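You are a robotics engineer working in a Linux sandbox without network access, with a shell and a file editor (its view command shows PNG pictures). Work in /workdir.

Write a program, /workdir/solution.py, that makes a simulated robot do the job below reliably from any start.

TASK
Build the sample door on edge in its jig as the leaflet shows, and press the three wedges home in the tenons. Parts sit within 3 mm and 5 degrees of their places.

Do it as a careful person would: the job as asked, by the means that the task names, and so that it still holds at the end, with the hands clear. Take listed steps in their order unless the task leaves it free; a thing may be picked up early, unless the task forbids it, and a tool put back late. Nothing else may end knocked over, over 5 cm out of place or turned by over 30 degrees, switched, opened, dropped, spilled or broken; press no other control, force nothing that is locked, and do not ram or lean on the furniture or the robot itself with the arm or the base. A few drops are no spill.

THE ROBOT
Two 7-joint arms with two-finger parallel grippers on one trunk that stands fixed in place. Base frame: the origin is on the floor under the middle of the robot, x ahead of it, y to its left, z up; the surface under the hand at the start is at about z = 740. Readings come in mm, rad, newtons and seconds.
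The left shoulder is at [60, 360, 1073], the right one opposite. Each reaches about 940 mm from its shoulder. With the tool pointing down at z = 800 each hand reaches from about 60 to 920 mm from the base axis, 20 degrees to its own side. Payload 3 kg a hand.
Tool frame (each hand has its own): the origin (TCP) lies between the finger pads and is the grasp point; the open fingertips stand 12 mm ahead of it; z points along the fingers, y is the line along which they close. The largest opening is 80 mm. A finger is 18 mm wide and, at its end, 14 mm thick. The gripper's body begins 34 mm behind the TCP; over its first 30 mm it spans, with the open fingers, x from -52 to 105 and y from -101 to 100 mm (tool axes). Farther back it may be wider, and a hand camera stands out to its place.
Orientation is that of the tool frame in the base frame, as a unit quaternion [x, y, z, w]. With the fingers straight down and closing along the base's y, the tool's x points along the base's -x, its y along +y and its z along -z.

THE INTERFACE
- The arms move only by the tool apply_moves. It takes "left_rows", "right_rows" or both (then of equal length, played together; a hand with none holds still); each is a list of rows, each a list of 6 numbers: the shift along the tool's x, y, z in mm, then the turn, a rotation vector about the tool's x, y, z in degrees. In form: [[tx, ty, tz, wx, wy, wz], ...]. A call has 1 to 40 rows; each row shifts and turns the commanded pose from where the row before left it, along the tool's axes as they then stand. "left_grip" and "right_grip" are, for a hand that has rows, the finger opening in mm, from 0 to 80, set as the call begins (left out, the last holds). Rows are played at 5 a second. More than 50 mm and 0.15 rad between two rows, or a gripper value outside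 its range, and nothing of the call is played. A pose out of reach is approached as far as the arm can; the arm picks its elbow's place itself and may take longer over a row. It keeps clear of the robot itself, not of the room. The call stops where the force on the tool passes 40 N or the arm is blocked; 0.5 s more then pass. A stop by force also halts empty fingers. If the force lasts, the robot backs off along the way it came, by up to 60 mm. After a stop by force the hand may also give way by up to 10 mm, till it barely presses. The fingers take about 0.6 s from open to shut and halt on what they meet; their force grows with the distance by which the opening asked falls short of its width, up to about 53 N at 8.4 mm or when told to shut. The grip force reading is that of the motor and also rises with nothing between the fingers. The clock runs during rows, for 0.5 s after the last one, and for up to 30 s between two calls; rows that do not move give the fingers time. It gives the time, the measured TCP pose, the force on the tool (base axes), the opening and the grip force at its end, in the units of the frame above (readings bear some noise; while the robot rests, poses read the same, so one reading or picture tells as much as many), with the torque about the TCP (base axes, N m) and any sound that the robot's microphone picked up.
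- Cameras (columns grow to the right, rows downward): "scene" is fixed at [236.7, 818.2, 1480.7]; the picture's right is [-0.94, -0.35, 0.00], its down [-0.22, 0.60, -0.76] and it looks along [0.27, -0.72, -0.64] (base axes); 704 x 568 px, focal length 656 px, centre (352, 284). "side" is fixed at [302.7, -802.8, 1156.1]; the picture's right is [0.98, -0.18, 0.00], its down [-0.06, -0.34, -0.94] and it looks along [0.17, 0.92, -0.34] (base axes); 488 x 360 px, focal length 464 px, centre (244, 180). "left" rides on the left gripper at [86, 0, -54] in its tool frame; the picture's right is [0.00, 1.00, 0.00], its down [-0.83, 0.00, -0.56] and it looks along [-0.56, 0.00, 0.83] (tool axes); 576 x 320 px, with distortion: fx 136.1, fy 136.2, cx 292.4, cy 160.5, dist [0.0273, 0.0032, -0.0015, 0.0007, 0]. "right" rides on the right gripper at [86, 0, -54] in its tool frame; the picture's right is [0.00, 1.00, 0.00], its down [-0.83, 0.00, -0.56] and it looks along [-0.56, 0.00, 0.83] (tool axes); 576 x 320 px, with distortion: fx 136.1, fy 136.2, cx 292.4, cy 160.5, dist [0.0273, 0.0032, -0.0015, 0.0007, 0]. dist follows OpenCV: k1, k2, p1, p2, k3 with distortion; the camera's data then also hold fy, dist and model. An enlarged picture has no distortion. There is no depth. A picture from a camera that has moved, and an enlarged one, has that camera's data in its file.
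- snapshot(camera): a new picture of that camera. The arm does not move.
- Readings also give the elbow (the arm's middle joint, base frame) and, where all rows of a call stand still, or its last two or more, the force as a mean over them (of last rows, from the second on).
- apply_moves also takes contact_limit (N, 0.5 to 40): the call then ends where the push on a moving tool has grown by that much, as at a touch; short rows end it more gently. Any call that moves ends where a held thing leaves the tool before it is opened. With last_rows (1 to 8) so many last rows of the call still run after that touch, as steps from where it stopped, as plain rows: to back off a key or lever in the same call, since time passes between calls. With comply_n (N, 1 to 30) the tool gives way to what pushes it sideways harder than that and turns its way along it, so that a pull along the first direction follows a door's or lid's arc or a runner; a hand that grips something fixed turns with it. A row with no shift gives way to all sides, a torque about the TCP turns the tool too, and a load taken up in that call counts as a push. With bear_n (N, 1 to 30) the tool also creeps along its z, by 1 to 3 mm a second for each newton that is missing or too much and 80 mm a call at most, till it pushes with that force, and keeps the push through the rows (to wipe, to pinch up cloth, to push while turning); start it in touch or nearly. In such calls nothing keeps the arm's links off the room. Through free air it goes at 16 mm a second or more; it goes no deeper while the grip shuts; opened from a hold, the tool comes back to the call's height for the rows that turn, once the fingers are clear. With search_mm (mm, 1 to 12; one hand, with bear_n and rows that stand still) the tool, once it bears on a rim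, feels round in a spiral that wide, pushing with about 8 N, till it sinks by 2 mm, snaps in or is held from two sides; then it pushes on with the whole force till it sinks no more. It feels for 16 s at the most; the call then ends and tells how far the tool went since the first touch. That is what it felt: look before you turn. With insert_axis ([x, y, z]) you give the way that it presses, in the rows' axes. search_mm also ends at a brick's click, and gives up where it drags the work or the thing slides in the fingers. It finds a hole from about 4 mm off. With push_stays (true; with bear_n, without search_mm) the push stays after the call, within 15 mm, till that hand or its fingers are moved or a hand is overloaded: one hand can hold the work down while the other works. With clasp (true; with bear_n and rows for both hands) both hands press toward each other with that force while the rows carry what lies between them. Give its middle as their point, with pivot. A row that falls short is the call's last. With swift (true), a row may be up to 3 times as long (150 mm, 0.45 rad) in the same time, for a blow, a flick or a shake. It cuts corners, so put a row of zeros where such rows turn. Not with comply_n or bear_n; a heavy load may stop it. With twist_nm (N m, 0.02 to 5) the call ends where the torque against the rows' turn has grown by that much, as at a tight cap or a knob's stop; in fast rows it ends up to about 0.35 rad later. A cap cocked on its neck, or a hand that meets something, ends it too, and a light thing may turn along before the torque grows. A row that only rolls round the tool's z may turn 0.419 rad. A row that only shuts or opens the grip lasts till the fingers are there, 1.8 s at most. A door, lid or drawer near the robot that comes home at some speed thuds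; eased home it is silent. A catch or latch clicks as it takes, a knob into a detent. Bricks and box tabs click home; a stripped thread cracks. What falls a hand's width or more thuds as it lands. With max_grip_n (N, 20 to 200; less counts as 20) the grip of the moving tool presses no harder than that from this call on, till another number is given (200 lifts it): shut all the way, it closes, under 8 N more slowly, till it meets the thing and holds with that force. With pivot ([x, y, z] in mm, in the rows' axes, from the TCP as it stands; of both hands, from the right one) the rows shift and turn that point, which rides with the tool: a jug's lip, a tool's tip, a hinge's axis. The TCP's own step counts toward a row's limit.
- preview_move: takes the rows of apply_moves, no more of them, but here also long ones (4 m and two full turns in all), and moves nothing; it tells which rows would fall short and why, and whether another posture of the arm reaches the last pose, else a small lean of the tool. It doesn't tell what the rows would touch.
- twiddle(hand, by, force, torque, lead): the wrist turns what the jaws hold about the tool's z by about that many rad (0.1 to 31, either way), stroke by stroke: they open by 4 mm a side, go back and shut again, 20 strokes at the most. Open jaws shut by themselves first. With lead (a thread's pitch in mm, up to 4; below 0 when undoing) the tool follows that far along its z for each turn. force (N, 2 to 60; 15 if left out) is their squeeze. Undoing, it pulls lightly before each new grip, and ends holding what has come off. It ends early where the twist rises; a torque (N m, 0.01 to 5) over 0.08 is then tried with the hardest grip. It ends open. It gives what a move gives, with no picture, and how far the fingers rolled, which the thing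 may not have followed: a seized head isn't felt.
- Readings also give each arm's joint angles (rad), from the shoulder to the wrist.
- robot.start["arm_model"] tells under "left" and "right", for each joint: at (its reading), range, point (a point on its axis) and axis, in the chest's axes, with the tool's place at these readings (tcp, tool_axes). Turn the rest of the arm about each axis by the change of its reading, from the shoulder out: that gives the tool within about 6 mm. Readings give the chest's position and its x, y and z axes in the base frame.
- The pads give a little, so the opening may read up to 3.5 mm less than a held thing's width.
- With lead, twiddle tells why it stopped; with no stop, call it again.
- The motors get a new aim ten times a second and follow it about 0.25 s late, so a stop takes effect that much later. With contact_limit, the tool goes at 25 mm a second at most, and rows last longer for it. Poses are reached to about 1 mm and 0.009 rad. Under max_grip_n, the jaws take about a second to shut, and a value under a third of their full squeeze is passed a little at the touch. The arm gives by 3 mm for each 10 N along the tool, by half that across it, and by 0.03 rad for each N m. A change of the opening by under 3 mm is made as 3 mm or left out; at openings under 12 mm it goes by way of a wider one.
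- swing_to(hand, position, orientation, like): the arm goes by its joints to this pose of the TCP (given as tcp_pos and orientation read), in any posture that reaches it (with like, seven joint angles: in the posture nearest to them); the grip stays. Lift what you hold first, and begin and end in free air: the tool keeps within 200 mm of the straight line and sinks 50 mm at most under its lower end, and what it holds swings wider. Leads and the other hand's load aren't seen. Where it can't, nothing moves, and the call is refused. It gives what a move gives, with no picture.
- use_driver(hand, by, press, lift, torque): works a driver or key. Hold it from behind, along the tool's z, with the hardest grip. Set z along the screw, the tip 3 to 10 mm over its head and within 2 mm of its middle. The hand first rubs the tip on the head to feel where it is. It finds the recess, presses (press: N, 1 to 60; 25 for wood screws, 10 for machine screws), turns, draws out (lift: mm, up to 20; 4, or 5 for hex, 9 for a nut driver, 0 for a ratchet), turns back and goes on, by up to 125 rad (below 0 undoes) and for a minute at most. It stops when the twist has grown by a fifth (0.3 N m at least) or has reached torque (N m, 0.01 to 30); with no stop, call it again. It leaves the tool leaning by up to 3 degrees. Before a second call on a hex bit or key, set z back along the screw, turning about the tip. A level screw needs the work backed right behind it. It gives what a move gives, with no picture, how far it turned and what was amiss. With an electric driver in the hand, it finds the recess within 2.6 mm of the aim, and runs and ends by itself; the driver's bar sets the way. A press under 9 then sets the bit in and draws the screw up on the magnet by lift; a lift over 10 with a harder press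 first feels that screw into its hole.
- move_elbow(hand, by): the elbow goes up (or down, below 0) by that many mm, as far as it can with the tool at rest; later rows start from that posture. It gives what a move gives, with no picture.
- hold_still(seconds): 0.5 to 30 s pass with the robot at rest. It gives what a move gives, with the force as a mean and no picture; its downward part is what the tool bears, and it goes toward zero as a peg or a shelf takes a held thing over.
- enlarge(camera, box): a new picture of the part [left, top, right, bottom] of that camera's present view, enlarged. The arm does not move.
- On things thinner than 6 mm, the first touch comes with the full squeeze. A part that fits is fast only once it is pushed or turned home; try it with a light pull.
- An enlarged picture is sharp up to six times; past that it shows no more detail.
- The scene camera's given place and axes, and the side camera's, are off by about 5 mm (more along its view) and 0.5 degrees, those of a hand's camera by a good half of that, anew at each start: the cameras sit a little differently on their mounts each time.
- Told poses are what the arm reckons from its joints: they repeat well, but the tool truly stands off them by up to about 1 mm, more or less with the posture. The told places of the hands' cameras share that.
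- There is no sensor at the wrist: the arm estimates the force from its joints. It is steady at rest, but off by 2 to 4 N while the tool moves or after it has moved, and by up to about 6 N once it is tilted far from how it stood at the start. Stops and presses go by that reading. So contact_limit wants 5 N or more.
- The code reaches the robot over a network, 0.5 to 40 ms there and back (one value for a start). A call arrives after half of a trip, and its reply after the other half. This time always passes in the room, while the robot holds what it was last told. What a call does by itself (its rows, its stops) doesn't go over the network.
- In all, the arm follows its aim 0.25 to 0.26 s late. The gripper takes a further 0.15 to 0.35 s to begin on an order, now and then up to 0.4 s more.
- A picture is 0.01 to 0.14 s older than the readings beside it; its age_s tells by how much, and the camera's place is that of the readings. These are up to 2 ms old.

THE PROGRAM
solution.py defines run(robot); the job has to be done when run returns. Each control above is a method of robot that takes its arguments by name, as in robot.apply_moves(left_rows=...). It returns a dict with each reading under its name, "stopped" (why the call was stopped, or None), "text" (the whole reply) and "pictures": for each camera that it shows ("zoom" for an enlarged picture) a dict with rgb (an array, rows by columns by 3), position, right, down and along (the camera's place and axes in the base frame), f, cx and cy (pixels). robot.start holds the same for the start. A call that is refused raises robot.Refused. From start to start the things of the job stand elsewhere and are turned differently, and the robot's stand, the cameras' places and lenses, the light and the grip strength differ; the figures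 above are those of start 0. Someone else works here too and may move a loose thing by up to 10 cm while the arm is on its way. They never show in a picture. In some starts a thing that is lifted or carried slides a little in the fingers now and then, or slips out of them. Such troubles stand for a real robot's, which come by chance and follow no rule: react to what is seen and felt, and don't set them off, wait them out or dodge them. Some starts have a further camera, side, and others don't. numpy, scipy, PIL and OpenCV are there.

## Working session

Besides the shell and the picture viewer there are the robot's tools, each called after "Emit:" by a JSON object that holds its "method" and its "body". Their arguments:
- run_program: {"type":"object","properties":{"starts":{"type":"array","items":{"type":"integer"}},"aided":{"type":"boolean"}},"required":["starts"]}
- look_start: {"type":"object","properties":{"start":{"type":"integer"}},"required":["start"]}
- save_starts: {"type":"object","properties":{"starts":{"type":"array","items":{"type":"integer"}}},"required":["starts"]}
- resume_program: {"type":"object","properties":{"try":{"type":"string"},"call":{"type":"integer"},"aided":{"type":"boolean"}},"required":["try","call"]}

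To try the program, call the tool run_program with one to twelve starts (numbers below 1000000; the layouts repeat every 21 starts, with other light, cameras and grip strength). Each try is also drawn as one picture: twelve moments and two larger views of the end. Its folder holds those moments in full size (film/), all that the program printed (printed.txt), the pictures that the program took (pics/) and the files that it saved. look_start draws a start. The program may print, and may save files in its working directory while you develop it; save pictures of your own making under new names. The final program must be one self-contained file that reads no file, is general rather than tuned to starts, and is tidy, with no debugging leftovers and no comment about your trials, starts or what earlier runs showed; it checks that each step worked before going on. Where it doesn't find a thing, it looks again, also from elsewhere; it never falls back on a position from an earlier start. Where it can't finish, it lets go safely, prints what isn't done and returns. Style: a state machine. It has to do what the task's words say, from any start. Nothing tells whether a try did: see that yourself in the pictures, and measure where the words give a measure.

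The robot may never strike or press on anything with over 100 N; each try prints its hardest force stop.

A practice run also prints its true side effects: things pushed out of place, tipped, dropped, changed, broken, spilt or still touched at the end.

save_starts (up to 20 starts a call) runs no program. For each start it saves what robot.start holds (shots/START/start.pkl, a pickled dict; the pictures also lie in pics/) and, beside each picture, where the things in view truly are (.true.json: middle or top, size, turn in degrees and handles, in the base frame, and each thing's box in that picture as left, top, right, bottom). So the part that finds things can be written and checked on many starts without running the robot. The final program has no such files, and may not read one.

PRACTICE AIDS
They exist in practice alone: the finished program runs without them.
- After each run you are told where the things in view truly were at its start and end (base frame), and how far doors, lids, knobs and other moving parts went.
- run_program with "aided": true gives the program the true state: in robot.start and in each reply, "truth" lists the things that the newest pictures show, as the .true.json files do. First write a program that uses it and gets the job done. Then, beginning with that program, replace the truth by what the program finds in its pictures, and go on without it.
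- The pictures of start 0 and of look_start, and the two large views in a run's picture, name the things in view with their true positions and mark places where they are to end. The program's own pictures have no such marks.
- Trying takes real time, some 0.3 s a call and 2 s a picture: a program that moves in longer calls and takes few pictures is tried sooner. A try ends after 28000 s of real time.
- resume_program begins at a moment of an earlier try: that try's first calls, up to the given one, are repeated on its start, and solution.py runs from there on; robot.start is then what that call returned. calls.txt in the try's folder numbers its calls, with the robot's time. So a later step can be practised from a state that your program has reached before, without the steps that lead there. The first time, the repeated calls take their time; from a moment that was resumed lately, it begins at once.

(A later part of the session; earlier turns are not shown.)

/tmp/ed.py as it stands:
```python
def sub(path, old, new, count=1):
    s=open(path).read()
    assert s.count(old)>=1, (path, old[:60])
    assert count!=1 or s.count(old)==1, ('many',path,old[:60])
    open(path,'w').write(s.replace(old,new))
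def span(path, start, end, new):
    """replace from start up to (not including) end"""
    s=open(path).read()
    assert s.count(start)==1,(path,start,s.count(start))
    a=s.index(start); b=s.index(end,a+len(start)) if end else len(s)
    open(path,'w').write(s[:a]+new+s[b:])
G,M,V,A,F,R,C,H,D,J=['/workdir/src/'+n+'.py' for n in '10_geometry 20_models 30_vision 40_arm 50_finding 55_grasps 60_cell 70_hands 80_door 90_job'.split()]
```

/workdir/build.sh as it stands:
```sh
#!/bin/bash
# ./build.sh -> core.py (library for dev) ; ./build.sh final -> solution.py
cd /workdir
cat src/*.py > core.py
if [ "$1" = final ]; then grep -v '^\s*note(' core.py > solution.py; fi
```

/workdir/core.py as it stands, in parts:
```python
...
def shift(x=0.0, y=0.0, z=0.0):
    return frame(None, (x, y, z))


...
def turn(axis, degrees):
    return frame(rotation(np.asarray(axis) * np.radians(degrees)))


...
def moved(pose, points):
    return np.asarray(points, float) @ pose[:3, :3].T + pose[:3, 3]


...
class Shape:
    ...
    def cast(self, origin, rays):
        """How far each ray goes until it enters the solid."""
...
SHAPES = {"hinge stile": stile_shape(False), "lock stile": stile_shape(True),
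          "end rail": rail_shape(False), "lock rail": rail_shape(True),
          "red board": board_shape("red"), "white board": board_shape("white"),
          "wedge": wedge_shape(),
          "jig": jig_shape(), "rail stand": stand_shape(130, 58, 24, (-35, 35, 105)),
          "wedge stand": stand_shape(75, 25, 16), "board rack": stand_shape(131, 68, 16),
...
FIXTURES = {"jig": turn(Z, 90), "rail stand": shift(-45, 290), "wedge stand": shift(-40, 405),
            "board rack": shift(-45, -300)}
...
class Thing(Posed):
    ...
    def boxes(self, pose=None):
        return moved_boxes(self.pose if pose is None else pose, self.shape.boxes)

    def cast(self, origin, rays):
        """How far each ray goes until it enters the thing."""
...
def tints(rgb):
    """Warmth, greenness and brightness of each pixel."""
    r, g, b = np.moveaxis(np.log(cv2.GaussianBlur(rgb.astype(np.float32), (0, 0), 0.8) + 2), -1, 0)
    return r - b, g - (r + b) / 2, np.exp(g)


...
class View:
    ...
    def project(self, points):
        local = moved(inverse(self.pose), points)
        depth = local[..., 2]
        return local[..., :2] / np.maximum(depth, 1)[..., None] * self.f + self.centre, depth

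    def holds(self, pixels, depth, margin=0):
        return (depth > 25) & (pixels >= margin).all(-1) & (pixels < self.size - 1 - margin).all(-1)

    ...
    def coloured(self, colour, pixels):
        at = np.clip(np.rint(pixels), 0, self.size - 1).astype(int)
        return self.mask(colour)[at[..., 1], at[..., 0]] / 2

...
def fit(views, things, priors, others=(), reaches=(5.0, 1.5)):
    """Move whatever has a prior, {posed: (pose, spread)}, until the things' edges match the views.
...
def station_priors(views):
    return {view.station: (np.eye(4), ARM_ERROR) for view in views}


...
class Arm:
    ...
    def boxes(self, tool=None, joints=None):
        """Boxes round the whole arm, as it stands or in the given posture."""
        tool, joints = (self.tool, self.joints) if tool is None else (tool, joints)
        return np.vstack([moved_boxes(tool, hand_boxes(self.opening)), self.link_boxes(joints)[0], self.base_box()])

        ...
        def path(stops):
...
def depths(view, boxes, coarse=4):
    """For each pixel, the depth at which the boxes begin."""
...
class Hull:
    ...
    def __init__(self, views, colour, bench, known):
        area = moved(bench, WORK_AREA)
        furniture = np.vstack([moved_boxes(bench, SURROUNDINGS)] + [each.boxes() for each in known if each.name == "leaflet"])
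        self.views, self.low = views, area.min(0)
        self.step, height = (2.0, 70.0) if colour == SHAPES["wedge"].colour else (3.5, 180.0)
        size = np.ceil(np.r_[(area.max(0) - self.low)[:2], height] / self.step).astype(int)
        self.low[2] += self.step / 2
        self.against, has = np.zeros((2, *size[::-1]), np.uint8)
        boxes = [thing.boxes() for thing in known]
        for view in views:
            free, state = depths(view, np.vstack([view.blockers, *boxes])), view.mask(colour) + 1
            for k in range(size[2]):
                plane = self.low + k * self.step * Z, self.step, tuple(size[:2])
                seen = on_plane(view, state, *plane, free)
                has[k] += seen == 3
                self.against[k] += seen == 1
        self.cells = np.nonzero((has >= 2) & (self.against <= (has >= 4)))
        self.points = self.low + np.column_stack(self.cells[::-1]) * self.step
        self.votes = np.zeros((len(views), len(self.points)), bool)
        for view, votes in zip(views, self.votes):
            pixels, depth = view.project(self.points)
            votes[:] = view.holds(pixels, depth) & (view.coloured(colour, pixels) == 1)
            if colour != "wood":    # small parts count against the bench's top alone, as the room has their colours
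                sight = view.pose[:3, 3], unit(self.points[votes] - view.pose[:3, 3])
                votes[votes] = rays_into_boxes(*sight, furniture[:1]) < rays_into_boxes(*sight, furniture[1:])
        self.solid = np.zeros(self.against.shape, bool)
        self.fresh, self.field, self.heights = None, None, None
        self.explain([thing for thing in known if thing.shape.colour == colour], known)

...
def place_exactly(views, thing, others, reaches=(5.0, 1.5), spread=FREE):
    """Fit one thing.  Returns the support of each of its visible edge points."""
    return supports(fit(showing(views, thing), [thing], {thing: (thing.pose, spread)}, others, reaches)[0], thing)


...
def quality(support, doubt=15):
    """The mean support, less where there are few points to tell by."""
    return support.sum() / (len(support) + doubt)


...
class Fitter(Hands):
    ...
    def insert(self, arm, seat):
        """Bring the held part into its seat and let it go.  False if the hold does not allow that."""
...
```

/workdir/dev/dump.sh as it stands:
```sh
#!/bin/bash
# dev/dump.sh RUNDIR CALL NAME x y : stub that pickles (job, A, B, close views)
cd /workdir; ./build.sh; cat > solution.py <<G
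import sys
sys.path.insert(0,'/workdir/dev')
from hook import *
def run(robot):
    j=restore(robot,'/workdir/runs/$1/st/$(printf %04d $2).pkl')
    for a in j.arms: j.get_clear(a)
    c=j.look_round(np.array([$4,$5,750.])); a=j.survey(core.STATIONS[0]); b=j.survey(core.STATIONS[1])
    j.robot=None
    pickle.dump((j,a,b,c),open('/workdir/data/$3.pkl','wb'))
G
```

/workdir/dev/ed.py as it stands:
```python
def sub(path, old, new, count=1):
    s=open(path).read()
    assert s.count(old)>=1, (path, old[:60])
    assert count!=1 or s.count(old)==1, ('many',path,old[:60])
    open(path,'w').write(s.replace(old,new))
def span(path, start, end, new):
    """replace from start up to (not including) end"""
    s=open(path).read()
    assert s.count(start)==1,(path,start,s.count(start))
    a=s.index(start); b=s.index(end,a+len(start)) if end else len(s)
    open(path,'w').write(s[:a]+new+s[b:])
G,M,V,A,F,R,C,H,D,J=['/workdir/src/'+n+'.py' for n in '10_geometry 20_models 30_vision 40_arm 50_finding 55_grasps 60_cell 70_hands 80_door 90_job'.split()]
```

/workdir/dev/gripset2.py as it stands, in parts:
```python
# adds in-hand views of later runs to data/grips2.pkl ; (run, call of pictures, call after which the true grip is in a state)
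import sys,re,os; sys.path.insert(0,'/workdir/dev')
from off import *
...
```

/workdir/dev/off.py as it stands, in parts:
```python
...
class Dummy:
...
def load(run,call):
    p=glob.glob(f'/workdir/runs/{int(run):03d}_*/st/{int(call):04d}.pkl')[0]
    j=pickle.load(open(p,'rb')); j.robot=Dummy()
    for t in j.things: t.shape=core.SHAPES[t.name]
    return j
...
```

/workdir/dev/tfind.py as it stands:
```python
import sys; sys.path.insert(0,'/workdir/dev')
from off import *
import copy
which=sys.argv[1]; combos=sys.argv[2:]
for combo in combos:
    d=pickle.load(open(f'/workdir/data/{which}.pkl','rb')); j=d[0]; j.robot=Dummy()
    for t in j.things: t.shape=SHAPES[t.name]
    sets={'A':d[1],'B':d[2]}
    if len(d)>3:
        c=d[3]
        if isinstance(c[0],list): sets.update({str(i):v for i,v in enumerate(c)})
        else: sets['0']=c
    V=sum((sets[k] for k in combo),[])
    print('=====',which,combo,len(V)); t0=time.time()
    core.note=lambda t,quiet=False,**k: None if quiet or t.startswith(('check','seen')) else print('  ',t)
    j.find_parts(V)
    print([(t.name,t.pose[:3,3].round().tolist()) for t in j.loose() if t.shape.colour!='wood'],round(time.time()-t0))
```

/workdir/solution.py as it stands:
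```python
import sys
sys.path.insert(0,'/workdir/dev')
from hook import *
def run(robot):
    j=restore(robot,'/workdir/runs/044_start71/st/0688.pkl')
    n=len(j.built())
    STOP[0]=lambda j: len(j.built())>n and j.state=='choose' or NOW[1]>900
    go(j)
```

View /tmp/m.png

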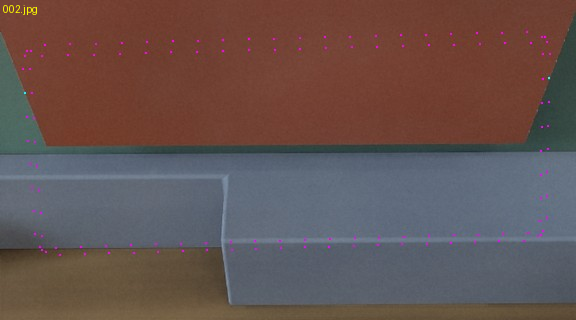

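```bash
cd /workdir; ls runs/046_start71/st; dev/dump.sh 046_start71 697 lb71 383 29; cat dev/off.py; cat src/30_vision.py | sed -n 1,110p
```

```text
0688.pkl
0688make_room.pkl
0688slide.pkl
0697.pkl
0697search.pkl
0806.pkl
0806recover.pkl
0806search.pkl
0913.pkl
# offline access to pickled jobs
import sys,glob,pickle,time
sys.path.insert(0,'/workdir'); sys.dont_write_bytecode=True
import numpy as np, core
from core import *
np.set_printoptions(precision=2,suppress=True,linewidth=200)
core.note=lambda t,**k: print(t)
class Dummy:
    class Refused(Exception): pass
def load(run,call):
    p=glob.glob(f'/workdir/runs/{int(run):03d}_*/st/{int(call):04d}.pkl')[0]
    j=pickle.load(open(p,'rb')); j.robot=Dummy()
    for t in j.things: t.shape=core.SHAPES[t.name]
    return j
import json,cv2
def pic(run,n):
    d=glob.glob(f'/workdir/runs/{int(run):03d}_*/pics/{int(n):03d}_*.json')[0]
    p=json.load(open(d)); p['rgb']=cv2.imread(d[:-4]+'png')[...,::-1].copy(); return p
def draw(views,things,out='/tmp/a.png',k=2):
    ims=[]
    for v in views:
        im=cv2.resize(v.rgb,None,fx=k,fy=k,interpolation=cv2.INTER_CUBIC)
        for th in things:
            t=Track(v,th,things,1.0)
            if t.count:
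                for p,q in zip(v.project(moved(th.pose,t.points))[0],t.support()):
                    cv2.circle(im,tuple(np.rint((p+.5)*k-.5).astype(int).tolist()),1,(0,255,255) if q>.4 else (255,0,255),-1)
        ims.append(im)
    cv2.imwrite(out,np.vstack(ims)[...,::-1])

# ---------------------------------------------------------------- pictures and edge fitting

# Middle and half range of each colour, as warmth log(r / b) and greenness log(g / sqrt(r b)).
COLOURS = {"green": (0.0, 0.25, 0.22, 0.12), "grey": (0.0, 0.0, 0.25, 0.09),
           "wood": (1.15, 0.13, 0.75, 0.17), "red": (0.85, -0.2, 0.45, 0.13),
           "brown": (0.58, -0.04, 0.38, 0.11), "white": (0.1, 0.01, 0.22, 0.08)}
BENCH_GREENNESS = 0.19
ARM_ERROR = np.array([0.7, 0.7, 0.7, 0.002, 0.002, 0.002])
MOUNT_ERROR = np.array([3.0, 3.0, 3.0, 0.006, 0.006, 0.006])
FREE = np.array([30.0, 30.0, 30.0, 0.3, 0.3, 0.3])
NEARLY = np.array([3.0, 3.0, 3.0, 0.03, 0.03, 0.03])
STANDING = np.array([6.0, 6.0, 2.0, 0.002, 0.002, 0.02])
LYING = np.array([3.0, 0.2, 3.0, 0.003, 0.03, 0.003])
SEATED = np.array([1.0, 1.0, 2.0, 0.01, 0.015, 0.01])
FIRM = np.array([0.8, 0.6, 0.8, 0.01, 0.015, 0.01])     # how well a grip is known, in the tool's axes
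SLID = np.array([4.0, 1.0, 4.0, 0.02, 0.1, 0.02])       # and how well once the part has slid


class Posed:
    """Anything with a pose that a fit may change."""

    def __init__(self, pose=None):
        self.pose = np.eye(4) if pose is None else pose


class Thing(Posed):
    def __init__(self, name, shape, pose=None):
        super().__init__(pose)
        self.name, self.shape = name, shape
        self.loose = False                      # a part that is not yet in the door
        self.sure = True                        # its kind, and which way round it is, are beyond doubt
        self.attempts = []                      # the arms that have tried to get it from where it lies

    def boxes(self, pose=None):
        return moved_boxes(self.pose if pose is None else pose, self.shape.boxes)

    def cast(self, origin, rays):
        """How far each ray goes until it enters the thing."""
        way = rays_into_boxes(origin, rays, self.boxes())
        near = np.isfinite(way)
        if near.any():
            way[near] = self.shape.cast(moved(inverse(self.pose), origin), rays[near] @ self.pose[:3, :3])
        return way


def tints(rgb):
    """Warmth, greenness and brightness of each pixel."""
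    r, g, b = np.moveaxis(np.log(cv2.GaussianBlur(rgb.astype(np.float32), (0, 0), 0.8) + 2), -1, 0)
    return r - b, g - (r + b) / 2, np.exp(g)


class Camera(Posed):
    """A camera's lens and colour cast and, as its pose, the error of its mount."""

    def __init__(self, name, picture):
        super().__init__()
        self.name, self.cast, self.light = name, (0.0, 0.0), 90.0
        self.size = np.array(picture["rgb"].shape[1::-1])
        self.lens = np.array([[picture["f"], 0, picture["cx"]],
                              [0, picture.get("fy", picture["f"]), picture["cy"]], [0, 0, 1]], float)
        self.distortion = np.array(picture.get("dist", np.zeros(5)), float)
        self.balance([picture["rgb"]])

    def balance(self, pictures):
        """Take the green bench as the measure of colour and brightness."""
        warmth, green, light = np.hstack([np.reshape(tints(rgb), (3, -1)) for rgb in pictures])
        bench = (green > 0.12) & (np.abs(warmth) < 0.35) & (light > 30)
        if bench.mean() > 0.02:
            self.cast = np.median(warmth[bench]), np.median(green[bench]) - BENCH_GREENNESS
            self.light = np.median(light[bench])

    def pixels(self, local):
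        """Where points, given in the camera's frame, lie in its whole picture."""
        slopes = np.clip(local[:, :2] / np.maximum(local[:, 2:], 1), -3, 3)
        return cv2.projectPoints(np.column_stack([slopes, np.ones(len(local))]), np.zeros(3), np.zeros(3),
                                 self.lens, self.distortion)[0][:, 0]


class View:
    """An enlarged picture from the pose that the arm tells.

    Its station is the arm's error, shared by pictures from one place; the blockers are boxes round the robot.
    """

    def __init__(self, picture, told, camera, station, blockers):
        self.told, self.camera, self.station, self.blockers = told, camera, station, blockers
        self.f, self.centre = picture["f"], np.array([picture["cx"], picture["cy"]]) - 0.5
        self.rgb = np.asarray(picture["rgb"])
        self.size = np.array(self.rgb.shape[1::-1])
        self.masks = {}

    @property
    def pose(self):
        return self.told @ self.station.pose @ self.camera.pose

    def project(self, points):
        local = moved(inverse(self.pose), points)
        depth = local[..., 2]
        return local[..., :2] / np.maximum(depth, 1)[..., None] * self.f + self.centre, depth

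    def holds(self, pixels, depth, margin=0):
        return (depth > 25) & (pixels >= margin).all(-1) & (pixels < self.size - 1 - margin).all(-1)

    def rays(self, pixels):
        local = np.column_stack([(pixels - self.centre) / self.f, np.ones(len(pixels))])
        return unit(local) @ self.pose[:3, :3].T

    def mask(self, colour):
        """Per pixel: 2 where it has that colour, 0 where not, 1 where it is too dark to tell."""
```

Emit:
{"method": "resume_program", "body": {"try": "046_start71", "call": 697}}

```text
start 71: the program crashed; ended at 930 s after 0 calls; force stops 0; side effects: none; picture: runs/047_start71/film.png
truly, at the start (base frame, mm): hinge stile middle [348.0, 9.0, 758.0], turned 85.0 degrees; lock stile middle [291.0, -30.0, 758.0], turned -90.0 degrees; end rail middle [319.0, 113.0, 758.0], turned -124.0 degrees; lock rail middle [432.0, -94.0, 784.0], turned -52.0 degrees; end rail middle [233.0, 368.0, 758.0], turned 171.0 degrees; red door board middle [301.0, -330.0, 767.0], turned -90.0 degrees; red door board middle [433.0, -330.0, 767.0], turned -90.0 degrees; white door board middle [389.0, -330.0, 767.0], turned -90.0 degrees; white door board middle [521.0, -330.0, 767.0], turned -90.0 degrees; red door board middle [345.0, -330.0, 767.0], turned -90.0 degrees; red door board middle [477.0, -330.0, 767.0], turned -90.0 degrees; tenon wedge middle [368.0, 375.0, 763.0], turned -90.0 degrees; tenon wedge middle [416.0, 375.0, 763.0], turned -90.0 degrees; tenon wedge middle [464.0, 375.0, 763.0], turned -90.0 degrees; leaflet middle [690.0, -30.0, 873.0], turned -90.0 degrees; mitred side middle [421.0, -583.0, 751.0], turned 0.0 degrees
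truly, at the end (base frame, mm): hinge stile middle [456.0, -30.0, 766.0], turned 90.0 degrees; lock stile middle [240.0, -31.0, 758.0], turned -90.0 degrees; end rail middle [456.0, -163.0, 853.0], turned 91.0 degrees; lock rail middle [456.0, -31.0, 853.0], turned 89.0 degrees; end rail middle [456.0, 101.0, 853.0], turned -90.0 degrees; red door board middle [456.0, 35.0, 800.0], turned -90.0 degrees; red door board middle [457.0, 35.0, 887.0], turned -90.0 degrees; white door board middle [456.0, 35.0, 843.0], turned -90.0 degrees; white door board middle [456.0, -97.0, 843.0], turned -90.0 degrees; red door board middle [384.0, 29.0, 744.0], turned -90.0 degrees; red door board middle [456.0, -97.0, 800.0], turned -90.0 degrees; tenon wedge middle [368.0, 375.0, 763.0], turned -90.0 degrees; tenon wedge middle [416.0, 375.0, 763.0], turned -90.0 degrees; tenon wedge middle [464.0, 375.0, 763.0], turned -90.0 degrees; leaflet middle [690.0, -30.0, 873.0], turned -90.0 degrees
Traceback (most recent call last):
  File "solution.py", line 7, in run
    c=j.look_round(np.array([383,29,750.])); a=j.survey(core.STATIONS[0]); b=j.survey(core.STATIONS[1])
TypeError: Cell.look_round() missing 1 required positional argument: 'scatter'
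```

```bash
cd /workdir; sed -i 's/750.\]))/750.]),0.)/' dev/dump.sh; dev/dump.sh 046_start71 697 lb71 383 29; sed -n 110,135p src/30_vision.py; ls -la data | awk '{print $5,$9}' | tr '\n' ';'
```

```text
        """Per pixel: 2 where it has that colour, 0 where not, 1 where it is too dark to tell."""
        if colour not in self.masks:
            warmth, green, light = tints(self.rgb)
            w, g, w_range, g_range = COLOURS[colour]
            has = ((np.abs(warmth - self.camera.cast[0] - w) < w_range)
                   & (np.abs(green - self.camera.cast[1] - g) < g_range))
            if colour == "white":
                has &= light > 1.25 * self.camera.light
            self.masks[colour] = np.where(has, 2, self.rgb.max(2) < 28).astype(np.uint8)
        return self.masks[colour]

    def coloured(self, colour, pixels):
        at = np.clip(np.rint(pixels), 0, self.size - 1).astype(int)
        return self.mask(colour)[at[..., 1], at[..., 0]] / 2

    def unhidden(self, points, others):
        """True where neither the robot nor one of the other things hides the point."""
        eye = self.pose[:3, 3]
        rays, way = unit(points - eye), np.linalg.norm(points - eye, axis=1)
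        clear = rays_into_boxes(eye, rays, self.blockers) > way
        for other in others:
            clear &= other.cast(eye, rays) > way - 1.0
        return clear


class Track:
 ;4096 .;4096 ..;33816504 d0.pkl;35107123 d1.pkl;33816502 d11.pkl;35291498 d12.pkl;35256358 d13.pkl;34369625 d14.pkl;34738374 d15.pkl;34369625 d17.pkl;35107124 d19.pkl;34554001 d2.pkl;35107124 d3.pkl;34922748 d4.pkl;34369626 d8.pkl;100296427 grips.pkl;69222640 grips2.pkl;267743 j0.pkl;267914 j12.pkl;33525720 lb30a.pkl;26874970 lw24.pkl;17828798 s0.pkl;17828798 s1.pkl;17828798 s11.pkl;17828798 s12.pkl;17828798 s13.pkl;17828798 s14.pkl;17828798 s15.pkl;17828798 s17.pkl;17828798 s19.pkl;17828798 s2.pkl;17828798 s3.pkl;17828798 s4.pkl;17828798 s8.pkl;65712092 sc31.pkl;436600 stuck0.pkl;435519 stuck1.pkl;435438 stuck103.pkl;435529 stuck104.pkl;435769 stuck108.pkl;357271 stuck112.pkl;435249 stuck113.pkl;357271 stuck12.pkl;435156 stuck13.pkl;435345 stuck14.pkl;435471 stuck15.pkl;435438 stuck3.pkl;435433 stuck4.pkl;435422 stuck8.pkl;
```

Emit:
{"method": "resume_program", "body": {"try": "046_start71", "call": 697}}

```text
start 71: the program ran to its end; ended at 1003 s after 107 calls; force stops 0; side effects: none; picture: runs/048_start71/film.png
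truly, at the start (base frame, mm): hinge stile middle [348.0, 9.0, 758.0], turned 85.0 degrees; lock stile middle [291.0, -30.0, 758.0], turned -90.0 degrees; end rail middle [319.0, 113.0, 758.0], turned -124.0 degrees; lock rail middle [432.0, -94.0, 784.0], turned -52.0 degrees; end rail middle [233.0, 368.0, 758.0], turned 171.0 degrees; red door board middle [301.0, -330.0, 767.0], turned -90.0 degrees; red door board middle [433.0, -330.0, 767.0], turned -90.0 degrees; white door board middle [389.0, -330.0, 767.0], turned -90.0 degrees; white door board middle [521.0, -330.0, 767.0], turned -90.0 degrees; red door board middle [345.0, -330.0, 767.0], turned -90.0 degrees; red door board middle [477.0, -330.0, 767.0], turned -90.0 degrees; tenon wedge middle [368.0, 375.0, 763.0], turned -90.0 degrees; tenon wedge middle [416.0, 375.0, 763.0], turned -90.0 degrees; tenon wedge middle [464.0, 375.0, 763.0], turned -90.0 degrees; leaflet middle [690.0, -30.0, 873.0], turned -90.0 degrees; mitred side middle [421.0, -583.0, 751.0], turned 0.0 degrees
truly, at the end (base frame, mm): hinge stile middle [456.0, -30.0, 766.0], turned 90.0 degrees; lock stile middle [240.0, -31.0, 758.0], turned -90.0 degrees; end rail middle [456.0, -163.0, 853.0], turned 91.0 degrees; lock rail middle [456.0, -31.0, 853.0], turned 89.0 degrees; end rail middle [456.0, 101.0, 853.0], turned -90.0 degrees; red door board middle [456.0, 35.0, 800.0], turned -90.0 degrees; red door board middle [457.0, 35.0, 887.0], turned -90.0 degrees; white door board middle [456.0, 35.0, 843.0], turned -90.0 degrees; white door board middle [456.0, -97.0, 843.0], turned -90.0 degrees; red door board middle [384.0, 29.0, 744.0], turned -90.0 degrees; red door board middle [456.0, -97.0, 800.0], turned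 -90.0 degrees; tenon wedge middle [368.0, 375.0, 763.0], turned -90.0 degrees; tenon wedge middle [416.0, 375.0, 763.0], turned -90.0 degrees; tenon wedge middle [464.0, 375.0, 763.0], turned -90.0 degrees; mitred side middle [421.0, -583.0, 751.0], turned 0.0 degrees; mitred side middle [421.0, -647.0, 751.0], turned -180.0 degrees
```

```bash
cd /workdir; dev/dump.sh 044_start68 624 eb68 583 -65; ls runs/044_start68/st | grep 062
```

```text
0624.pkl
0624recover.pkl
0624search.pkl
```

Emit:
{"method": "resume_program", "body": {"try": "044_start68", "call": 624}}

```text
start 68: the program ran to its end; ended at 945 s after 108 calls; force stops 0; side effects: none; picture: runs/049_start68/film.png
truly, at the start (base frame, mm): hinge stile middle [594.0, -140.0, 758.0], turned -92.0 degrees; lock stile middle [534.0, -63.0, 758.0], turned -93.0 degrees; end rail middle [731.0, -68.0, 755.0], turned 161.0 degrees; lock rail middle [714.0, 201.0, 775.0], turned 174.0 degrees; end rail middle [750.0, -164.0, 751.0], turned 166.0 degrees; red door board middle [501.0, -430.0, 767.0], turned -90.0 degrees; red door board middle [633.0, -430.0, 767.0], turned -90.0 degrees; white door board middle [589.0, -430.0, 767.0], turned -90.0 degrees; white door board middle [721.0, -430.0, 767.0], turned -90.0 degrees; red door board middle [545.0, -430.0, 767.0], turned -90.0 degrees; red door board middle [677.0, -430.0, 767.0], turned -90.0 degrees; tenon wedge middle [568.0, 275.0, 763.0], turned -90.0 degrees; tenon wedge middle [616.0, 275.0, 763.0], turned -90.0 degrees; tenon wedge middle [664.0, 275.0, 763.0], turned -90.0 degrees; leaflet middle [890.0, -130.0, 873.0], turned -90.0 degrees
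truly, at the end (base frame, mm): hinge stile middle [656.0, -130.0, 766.0], turned -90.0 degrees; lock stile middle [534.0, -63.0, 758.0], turned -93.0 degrees; end rail middle [656.0, 2.0, 853.0], turned -90.0 degrees; lock rail middle [656.0, -130.0, 853.0], turned -90.0 degrees; end rail middle [657.0, -262.0, 853.0], turned 90.0 degrees; red door board middle [657.0, -196.0, 887.0], turned 90.0 degrees; red door board middle [656.0, -196.0, 800.0], turned 90.0 degrees; white door board middle [656.0, -196.0, 843.0], turned 90.0 degrees; white door board middle [656.0, -64.0, 843.0], turned 90.0 degrees; red door board middle [656.0, -64.0, 800.0], turned 90.0 degrees; red door board middle [583.0, -65.0, 762.0], turned 91.0 degrees; tenon wedge middle [568.0, 275.0, 763.0], turned -90.0 degrees; tenon wedge middle [616.0, 275.0, 763.0], turned -90.0 degrees; tenon wedge middle [664.0, 275.0, 763.0], turned -90.0 degrees; mitred side middle [621.0, -683.0, 751.0], turned 0.0 degrees; mitred side middle [621.0, -747.0, 751.0], turned 180.0 degrees
```

```bash
cd /workdir; cat > /tmp/h1.py <<'EOF'
import sys; sys.path.insert(0,'/workdir/dev')
from off import *
name=sys.argv[1]
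d=pickle.load(open(f'/workdir/data/{name}.pkl','rb')); j=d[0]; j.robot=Dummy()
for t in j.things: t.shape=SHAPES[t.name]
V=d[1]+d[2]+d[3]
fit(V, j.things[:len(FIXTURES)], station_priors(V), j.things, (4.0, 1.2))
known=[t for t in j.things if not t.loose or t.shape.colour=='wood']
pose={'lb71':shift(383,29,744.6)@turn(Z,90)@turn(X,90),'eb68':shift(582,-64.5,761.7)@turn(Z,91)}[name]
th=Thing('red board',SHAPES['red board'],pose)
print(quality(place_exactly(V,th,known,(7.,4.,2.))),th.pose[:3,3])
P=moved(th.pose,th.shape.core)
ims=[]
for i,v in enumerate(V):
    px,dep=v.project(P); ok=v.holds(px,dep)
    if not ok.any(): continue
    free=depths(v,np.vstack([v.blockers]+[t.boxes() for t in known]))
    at=np.clip(np.rint(px),0,v.size-1).astype(int); ok&=dep<free[at[:,1],at[:,0]]
    c=v.coloured('red',px[ok]); w,g,l=tints(v.rgb)
    if ok.any():
        print(i,v.camera.name,v.pose[:3,3].round(),ok.sum(),'has',(c==1).sum(),'against',(c==0).sum(),'w,g,l',[round(float(np.median(q[at[ok,1],at[ok,0]])-o),2) for q,o in ((w,v.camera.cast[0]),(g,v.camera.cast[1]),(l,0))])
        if (c==0).mean()>0.2:
            im=v.rgb.copy()
            for p,cc in zip(at[ok],c): im[p[1],p[0]]=(0,255,255) if cc==1 else (255,255,0)
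            cv2.putText(im,str(i),(5,20),0,.7,(255,255,255)); ims.append(im)
if ims:
    ims=ims[:6]+[ims[0]*0]*(len(ims[:6])%2)
    cv2.imwrite('/tmp/a_%s.png'%name,np.vstack([np.hstack(ims[i:i+2]) for i in range(0,len(ims),2)])[...,::-1])
EOF
OMP_NUM_THREADS=1 python3 /tmp/h1.py lb71; OMP_NUM_THREADS=1 python3 /tmp/h1.py eb68
```

```text
0.5928004902032336 [383.2   28.73 745.  ]
0 left [ 224.   60. 1073.] 20 has 20 against 0 w,g,l [0.95, -0.15, 91.86]
1 left [ 224.   60. 1073.] 44 has 44 against 0 w,g,l [0.95, -0.15, 97.5]
2 left [ 224.   60. 1073.] 7 has 7 against 0 w,g,l [0.96, -0.15, 92.52]
3 left [ 224.   60. 1073.] 2 has 2 against 0 w,g,l [0.97, -0.15, 73.39]
5 left [ 536.  351. 1051.] 40 has 5 against 35 w,g,l [0.25, -0.08, 177.75]
8 left [ 326.  403. 1073.] 56 has 56 against 0 w,g,l [0.76, -0.14, 92.47]
13 right [ 434.  -70. 1087.] 56 has 56 against 0 w,g,l [0.94, -0.16, 73.93]
15 right [ 434.  -70. 1087.] 44 has 44 against 0 w,g,l [0.96, -0.17, 77.73]
17 right [ 513. -329. 1059.] 2 has 1 against 1 w,g,l [0.42, -0.11, 105.69]
19 right [ 513. -329. 1059.] 6 has 5 against 1 w,g,l [0.9, -0.14, 74.18]
23 right [ 305. -358. 1068.] 56 has 55 against 1 w,g,l [0.9, -0.16, 66.69]
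29 left [ 396.  250. 1071.] 56 has 56 against 0 w,g,l [0.7, -0.15, 111.62]
33 left [ 617.  422. 1082.] 26 has 6 against 20 w,g,l [0.23, -0.07, 192.52]
39 right [ 205. -147. 1069.] 56 has 56 against 0 w,g,l [0.98, -0.16, 68.3]
43 right [ 564. -178. 1088.] 13 has 13 against 0 w,g,l [0.86, -0.17, 81.84]
47 right [ 416. -460. 1068.] 56 has 56 against 0 w,g,l [0.95, -0.16, 73.81]
49 left [252.  31. 991.] 56 has 56 against 0 w,g,l [0.94, -0.15, 96.32]
51 left [252.  31. 991.] 56 has 56 against 0 w,g,l [0.95, -0.15, 86.83]
52 left [413. -93. 991.] 28 has 28 against 0 w,g,l [0.92, -0.15, 85.7]
53 left [413. -93. 991.] 33 has 33 against 0 w,g,l [0.93, -0.16, 95.2]
54 left [413. -93. 991.] 12 has 12 against 0 w,g,l [0.93, -0.15, 67.6]
55 left [413. -93. 991.] 28 has 28 against 0 w,g,l [0.93, -0.16, 93.34]
57 left [415. 149. 991.] 56 has 56 against 0 w,g,l [0.72, -0.14, 114.43]
59 left [415. 149. 991.] 56 has 56 against 0 w,g,l [0.73, -0.14, 104.21]
0.568920035213055 [582.9  -64.72 761.23]
0 left [ 422.  -40. 1071.] 16 has 16 against 0 w,g,l [1.02, -0.13, 44.15]
1 left [ 422.  -40. 1071.] 16 has 15 against 1 w,g,l [1.0, -0.13, 46.36]
2 left [ 422.  -40. 1071.] 56 has 55 against 1 w,g,l [1.0, -0.12, 49.53]
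3 left [ 422.  -40. 1071.] 56 has 56 against 0 w,g,l [0.99, -0.12, 51.29]
5 left [ 733.  254. 1053.] 55 has 35 against 18 w,g,l [0.97, -0.09, 31.5]
9 left [ 451.  302. 1072.] 56 has 34 against 22 w,g,l [0.89, -0.11, 55.62]
11 left [ 451.  302. 1072.] 15 has 8 against 6 w,g,l [0.88, -0.1, 41.3]
13 right [ 638. -172. 1088.] 56 has 42 against 14 w,g,l [1.02, -0.12, 43.74]
15 right [ 638. -172. 1088.] 53 has 39 against 14 w,g,l [1.03, -0.13, 45.3]
23 right [ 434. -461. 1067.] 56 has 53 against 3 w,g,l [0.92, -0.12, 47.72]
24 left [ 749.  -25. 1083.] 12 has 2 against 10 w,g,l [1.4, -0.05, 19.14]
25 left [ 749.  -25. 1083.] 48 has 34 against 14 w,g,l [1.18, -0.1, 25.45]
27 left [ 749.  -25. 1083.] 14 has 12 against 2 w,g,l [1.09, -0.1, 27.58]
29 left [ 595.  154. 1075.] 56 has 45 against 11 w,g,l [0.82, -0.14, 61.34]
33 left [ 816.  326. 1084.] 2 has 0 against 0 w,g,l [1.3, -0.04, 13.71]
35 left [ 816.  326. 1084.] 2 has 0 against 2 w,g,l [1.18, -0.05, 17.2]
39 right [ 403. -250. 1067.] 56 has 56 against 0 w,g,l [1.02, -0.13, 44.66]
49 right [448. -65. 988.] 56 has 55 against 1 w,g,l [1.06, -0.13, 50.28]
51 right [448. -65. 988.] 56 has 56 against 0 w,g,l [1.05, -0.13, 50.13]
53 right [ 615. -188.  987.] 56 has 38 against 18 w,g,l [1.03, -0.13, 42.73]
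55 right [ 615. -188.  987.] 56 has 38 against 18 w,g,l [1.03, -0.13, 43.82]
57 right [618.  53. 988.] 22 has 10 against 12 w,g,l [0.89, -0.09, 35.15]
59 right [618.  53. 988.] 56 has 34 against 22 w,g,l [0.9, -0.11, 39.88]
```

```bash
cd /workdir; sed -n 135,253p src/30_vision.py; cat dev/t7r.py
```

```text
class Track:
    """The picture's edges that lie within reach (mm) of a thing's visible edges."""

    PEAKS = 5

    def __init__(self, view, thing, others, reach):
        shape, eye = thing.shape, view.pose[:3, 3]
        self.view, self.thing, self.eye = view, thing, eye
        points = moved(thing.pose, shape.points)
        pixels, depth = view.project(points)
        along = view.project(points + shape.tangents @ thing.pose[:3, :3].T)[0] - pixels
        scale = view.f / np.maximum(depth, 1)
        keep = np.flatnonzero(view.holds(pixels, depth, 4) & (np.linalg.norm(along, axis=1) > 0.25 * scale))
        if len(keep):
            way = np.linalg.norm(points[keep] - eye, axis=1)
            keep = keep[thing.cast(eye, unit(points[keep] - eye)) > way - 0.4]
        if len(keep):
            keep = keep[view.unhidden(points[keep], [other for other in others if other is not thing])]
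        self.count = len(keep)
        if self.count:
            self.points, self.start, self.scale = shape.points[keep], pixels[keep], scale[keep]
            along = unit(along[keep])
            self.normal = along[:, ::-1] * (1, -1)
            self.offsets, self.strength = self.find_peaks(along, reach)
            if shape.colour:
                self.weigh_by_colour()

    def find_peaks(self, along, reach):
        half = int(np.clip(reach * np.median(self.scale), 3, 45)) + 2
        steps = np.arange(-half, half + 1)
        line = self.start[:, None] + steps[:, None] * self.normal[:, None]
        profile = sum(cv2.remap(self.view.rgb, (line + k * along[:, None]).astype(np.float32), None,
                                cv2.INTER_LINEAR, borderMode=cv2.BORDER_REPLICATE).astype(np.float32)
                      for k in (-2, -1, 0, 1, 2)) / 5
        slope = np.linalg.norm(profile[:, 2:] - profile[:, :-2], axis=2)
        light = np.linalg.norm(profile[:, 2:] + profile[:, :-2], axis=2) / 2
        before, here, after = slope[:, :-2], slope[:, 1:-1], slope[:, 2:]
        contrast = np.where((here > before) & (here >= after), here / (light[:, 1:-1] + 40), 0)
        offsets = steps[2:-2] + 0.5 * (before - after) / np.minimum(before - 2 * here + after, -1e-6)
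        best = np.argsort(-contrast, axis=1)[:, :self.PEAKS]
        contrast = np.take_along_axis(contrast, best, 1)
        offsets = np.clip(np.take_along_axis(offsets, best, 1), -half, half)
        return offsets, contrast ** 2 / (contrast ** 2 + 0.07 ** 2)

    def solid(self, side):
        """True where the thing fills the picture that many pixels to one side of its edge."""
        return np.isfinite(self.thing.cast(self.eye, self.view.rays(self.start + side * self.normal)))

    def weigh_by_colour(self):
        """An edge counts for less where the thing's colour is missing on its side of it."""
        found = self.start[:, None] + self.offsets[..., None] * self.normal[:, None]
        for side in (-2.5, 2.5):
            has = self.view.coloured(self.thing.shape.colour, found + side * self.normal[:, None])
            self.strength = self.strength * np.where(self.solid(side)[:, None], 0.3 + 0.7 * has, 1)

    def misses(self):
        """Pixels from the thing's edges, as they now lie, to the edges that were found."""
        now = self.view.project(moved(self.thing.pose, self.points))[0]
        return self.offsets - ((now - self.start) * self.normal).sum(1)[:, None]

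    def support(self):
        """From 0 to 1 for each edge point: how well the picture bears it out."""
        width = np.hypot(0.8, 0.4 * self.scale)[:, None]
        return (self.strength * np.exp(-0.5 * (self.misses() / width) ** 2)).max(1)

    def equations(self, blur):
        """Rates of the misses for a twist of the thing about the origin, the misses, their weights."""
        camera, points = self.view.pose, moved(self.thing.pose, self.points)
        local = moved(inverse(camera), points)
        rate = np.column_stack([self.normal, -(self.normal * local[:, :2]).sum(1) / local[:, 2]])
        rate = rate * (self.view.f / local[:, 2:]) @ camera[:3, :3].T
        misses, width = self.misses(), np.hypot(0.7, blur * self.scale)
        votes = self.strength * np.exp(-0.5 * (misses / width[:, None]) ** 2)
        total = votes.sum(1)
        miss = (votes * misses).sum(1) / np.maximum(total, 1e-9)
        weight = total / (total + 0.15) / (6 * (0.5 + (max(blur, 0.3) * self.scale) ** 2))
        return np.hstack([rate, np.cross(points, rate)]), miss, weight * self.thing.shape.point_weight


def fit(views, things, priors, others=(), reaches=(5.0, 1.5)):
    """Move whatever has a prior, {posed: (pose, spread)}, until the things' edges match the views.

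    Things, cameras and stations may have priors.  Returns the tracks and each one's covariance.
    """
    slots = {posed: slice(6 * i, 6 * i + 6) for i, posed in enumerate(priors)}
    hiding = list(things) + [other for other in others if other not in things]
    for reach in reaches:
        tracks = [Track(view, thing, hiding, reach) for view in views for thing in things]
        tracks = [track for track in tracks if track.count]
        for blur in np.geomspace(0.6 * reach, max(0.12 * reach, 0.2), 7):
            normal, right = np.zeros((6 * len(slots),) * 2), np.zeros(6 * len(slots))
            for posed, (pose, spread) in priors.items():
                normal[slots[posed], slots[posed]] += np.diag(spread ** -2.0)
                right[slots[posed]] += to_twist(inverse(posed.pose) @ pose) / spread ** 2
            for track in tracks:
                view = track.view
                rates, miss, weight = track.equations(blur)
                square, pull = rates.T @ (rates * weight[:, None]), rates.T @ (miss * weight)
                parts = [(slots[posed], sign * adjoint(pose)) for posed, sign, pose in (
                    (track.thing, 1, track.thing.pose), (view.camera, -1, view.pose),
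                    (view.station, -1, view.told @ view.station.pose)) if posed in slots]
                for rows, a in parts:
                    right[rows] += a.T @ pull
                    for columns, b in parts:
                        normal[rows, columns] += a.T @ square @ b
            step = np.linalg.solve(normal, right)
            for posed, slot in slots.items():
                posed.pose = posed.pose @ from_twist(step[slot])
    covariance = np.linalg.inv(normal)
    return tracks, {posed: covariance[slot, slot] for posed, slot in slots.items()}


def supports(tracks, thing):
    return np.concatenate([track.support() for track in tracks if track.thing is thing] + [np.zeros(0)])


def station_priors(views):
    return {view.station: (np.eye(4), ARM_ERROR) for view in views}

exec(open('dev/dv.py').read())
sys.path.insert(0,'.'); from core import *
import core; core.note=lambda *a,**k: None
for n in map(int,sys.argv[1:]):
    c,first,views=data(n); t0=time.time(); V=first+views
    for t in c.things: t.shape=SHAPES[t.name]
    lf=c.thing('leaflet'); lf.pose=find_leaflet(first,c.bench)[0]
    pri={t:(t.pose.copy(),np.array([6,6,2,.002,.002,.02])) for t in c.things}
    pri.update({a.camera:(np.eye(4),MOUNT_ERROR) for a in c.arms}); pri.update(station_priors(V))
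    fit(V,c.things,pri,c.things,(9,4,1.5))
    c.bench=c.thing('jig').pose@inverse(FIXTURES['jig'])
    h=Hull(V,'wood',c.bench,c.things); print(n,end=':')
    T=truth(n); found=[]
    for names in [('hinge stile','lock stile')]*2+[('lock rail','end rail')]*3:
        th,v=pick_out(h,names,c.things)
        if th is None: print('  none'); continue
        c.things.append(th); found.append(th); h.explain([th],[th])
        tt=min(T,key=lambda t:np.linalg.norm(t['centre']-th.pose[:3,3]))
        print('  ',th.name,round(v,2),'err',np.linalg.norm(tt['centre']-th.pose[:3,3]).round(1),'' if tt['name']==th.name else '!!'+tt['name'],end=';')
    print(round(time.time()-t0,1))
```

```bash
cd /workdir; cat > /tmp/e3.py <<'EOF'
import sys; sys.path.insert(0,'/workdir/dev')
from ed import *
sub(F,'''        self.cells = np.nonzero(''','''        self.against -= np.minimum(self.against, np.maximum(has, 4) // 3 - 1)   # glare and shade mislead some of many
        self.cells = np.nonzero(''')
sub(V,'"red": (0.85, -0.2, 0.45, 0.13)','"red": (0.9, -0.19, 0.5, 0.14)')
EOF
export OMP_NUM_THREADS=1; (for d in lb71 eb68; do python3 dev/tfind.py $d A AB0 2>&1 | grep -v slot; done > /tmp/o1.txt) ; python3 /tmp/e3.py; ./build.sh; (for d in lb71 eb68; do python3 dev/tfind.py $d A AB0 2>&1 | grep -v slot; done > /tmp/o2.txt) & (for d in sc31 lb30a; do python3 dev/tfind.py $d A AB0 2>&1 | grep -v slot; done > /tmp/o3.txt); wait; grep "=====\|found" /tmp/o1.txt | cut -c1-70; echo; grep "=====\|found" /tmp/o2.txt /tmp/o3.txt -h | cut -c1-70
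```

```text
===== lb71 A 24
   found lock stile 0.79 [239.06 -31.35 758.54] [0. 0. 1.]
   found red board 0.52 [383.04  28.77 745.06] [ 0.   -1.    0.01]
===== lb71 AB0 60
   found lock stile 0.81 [239.11 -31.29 758.69] [ 0. -0.  1.]
   found red board 0.03 [389.5   29.14 740.79] [ 0.01 -0.66 -0.76]
===== eb68 A 24
   found lock stile 0.73 [534.01 -61.79 757.1 ] [ 0.   -0.01  1.  ]
   found red board 0.25 [582.96 -64.8  761.15] [ 0. -0. -1.]
===== eb68 AB0 60
   found lock stile 0.74 [533.98 -61.74 757.07] [-0.  0.  1.]
   found None 0.00 None None

===== lb71 A 24
   found lock stile 0.79 [239.06 -31.34 758.54] [0. 0. 1.]
   found red board 0.52 [383.04  28.77 745.06] [ 0.   -1.    0.01]
===== lb71 AB0 60
   found lock stile 0.81 [239.11 -31.29 758.69] [-0.  0.  1.]
   found red board 0.54 [383.19  28.68 745.05] [-0.01 -1.   -0.01]
===== eb68 A 24
   found lock stile 0.73 [534.   -61.79 757.1 ] [ 0.   -0.01  1.  ]
   found red board 0.52 [582.96 -64.76 761.13] [-0.  0. -1.]
===== eb68 AB0 60
   found lock stile 0.74 [533.98 -61.74 757.08] [-0.  0.  1.]
   found red board 0.51 [582.9  -64.65 761.23] [-0.  0. -1.]
===== sc31 A 24
   found lock stile 0.81 [ 345.95 -109.93  757.84] [0.   0.01 1.  ]
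   found red board 0.56 [ 489.94 -370.01  777.84] [-0.01 -0.   -1.  ]
   found white board 0.46 [ 431.34 -146.87  745.02] [ 0.01 -1.    0.01
   found wedge 0.65 [394.14  32.4  744.36] [-0.99  0.01  0.15]
   found wedge 0.46 [481.39 329.43 760.79] [-0.   -1.   -0.01]
===== sc31 AB0 60
   found lock stile 0.80 [ 346.01 -110.03  757.8 ] [0. 0. 1.]
   found red board 0.59 [ 490.   -370.    778.01] [-0.01 -0.   -1.  ]
   found white board 0.49 [ 431.44 -146.81  744.92] [ 0.01 -1.    0.02
   found wedge 0.69 [481.29 329.46 760.79] [-0.01 -1.   -0.01]
   found wedge 0.66 [394.15  32.37 744.37] [-0.99  0.01  0.15]
===== lb30a A 24
   found lock stile 0.68 [296.92 -84.07 758.08] [-0.  0.  1.]
   found white board 0.43 [ 557.65 -309.99  760.79] [-0.01 -1.   -0.01
===== lb30a AB0 60
   found lock stile 0.69 [296.99 -84.06 758.04] [ 0. -0.  1.]
   found white board 0.52 [ 557.8  -310.27  760.8 ] [ 0.   -1.    0.01
```

```bash
cd /workdir; export OMP_NUM_THREADS=1; (python3 dev/t7r.py 0 1 2 3 4 8 > /tmp/o1.txt 2>&1) & (python3 dev/t7r.py 11 12 13 14 15 17 > /tmp/o2.txt 2>&1; python3 dev/tfind.py lw24 A AB | grep "=====\|found" >> /tmp/o2.txt); wait; cat /tmp/o1.txt /tmp/o2.txt | sed 's/  */ /g'
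```

```text
0: hinge stile 0.82 err 0.8 ; lock stile 0.83 err 1.1 ; lock rail 0.77 err 1.2 ; end rail 0.76 err 0.9 ; end rail 0.68 err 0.4 ;13.1
1: lock stile 0.74 err 1.9 ; hinge stile 0.67 err 1.5 ; end rail 0.74 err 1.7 ; lock rail 0.7 err 0.7 ; end rail 0.74 err 1.1 ;13.4
2: hinge stile 0.7 err 0.9 ; lock stile 0.57 err 2.1 ; end rail 0.77 err 1.1 ; end rail 0.71 err 0.4 ; lock rail 0.73 err 0.5 ;14.7
3: hinge stile 0.77 err 1.2 ; lock stile 0.78 err 1.0 ; end rail 0.7 err 1.1 ; end rail 0.71 err 1.5 ; end rail 0.7 err 1.4 !!lock rail;13.9
4: hinge stile 0.81 err 1.1 ; lock stile 0.79 err 1.8 ; end rail 0.69 err 1.4 !!lock rail; end rail 0.76 err 1.8 ; lock rail 0.77 err 1.9 !!end rail;13.5
8: hinge stile 0.83 err 0.8 ; lock stile 0.76 err 0.8 ; end rail 0.78 err 0.9 ; lock rail 0.7 err 1.2 !!end rail; end rail 0.75 err 1.1 !!lock rail;12.3
11: hinge stile 0.8 err 1.5 ; lock stile 0.78 err 1.3 ; end rail 0.7 err 0.7 ; lock rail 0.76 err 1.9 ; lock rail 0.78 err 2.0 !!end rail;12.9
12: hinge stile 0.8 err 1.0 ; lock stile 0.79 err 1.7 ; lock rail 0.78 err 1.3 ; end rail 0.73 err 0.8 ; end rail 0.65 err 0.8 ;13.7
13: hinge stile 0.75 err 0.9 ; lock stile 0.76 err 0.7 ; end rail 0.76 err 1.1 !!lock rail; end rail 0.67 err 1.3 ; end rail 0.75 err 1.1 ;12.7
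14: hinge stile 0.71 err 0.6 ; lock stile 0.78 err 0.8 ; lock rail 0.71 err 1.3 ; end rail 0.79 err 1.3 ; end rail 0.78 err 0.4 ;14.6
15: hinge stile 0.72 err 1.4 ; lock stile 0.67 err 1.1 ; end rail 0.72 err 1.5 ; end rail 0.65 err 1.3 ; lock rail 0.67 err 1.5 ;15.2
17: hinge stile 0.8 err 0.3 ; lock stile 0.8 err 1.0 ; end rail 0.8 err 0.9 ; lock rail 0.8 err 0.5 ; end rail 0.75 err 1.0 ;13.6
===== lw24 A 24
 found wedge 0.66 [ 489.81 -140.55 743.83] [0.99 0.02 0.13]
===== lw24 AB 48
 found wedge 0.67 [ 489.93 -140.59 743.77] [-0.99 -0.02 0.14]
```

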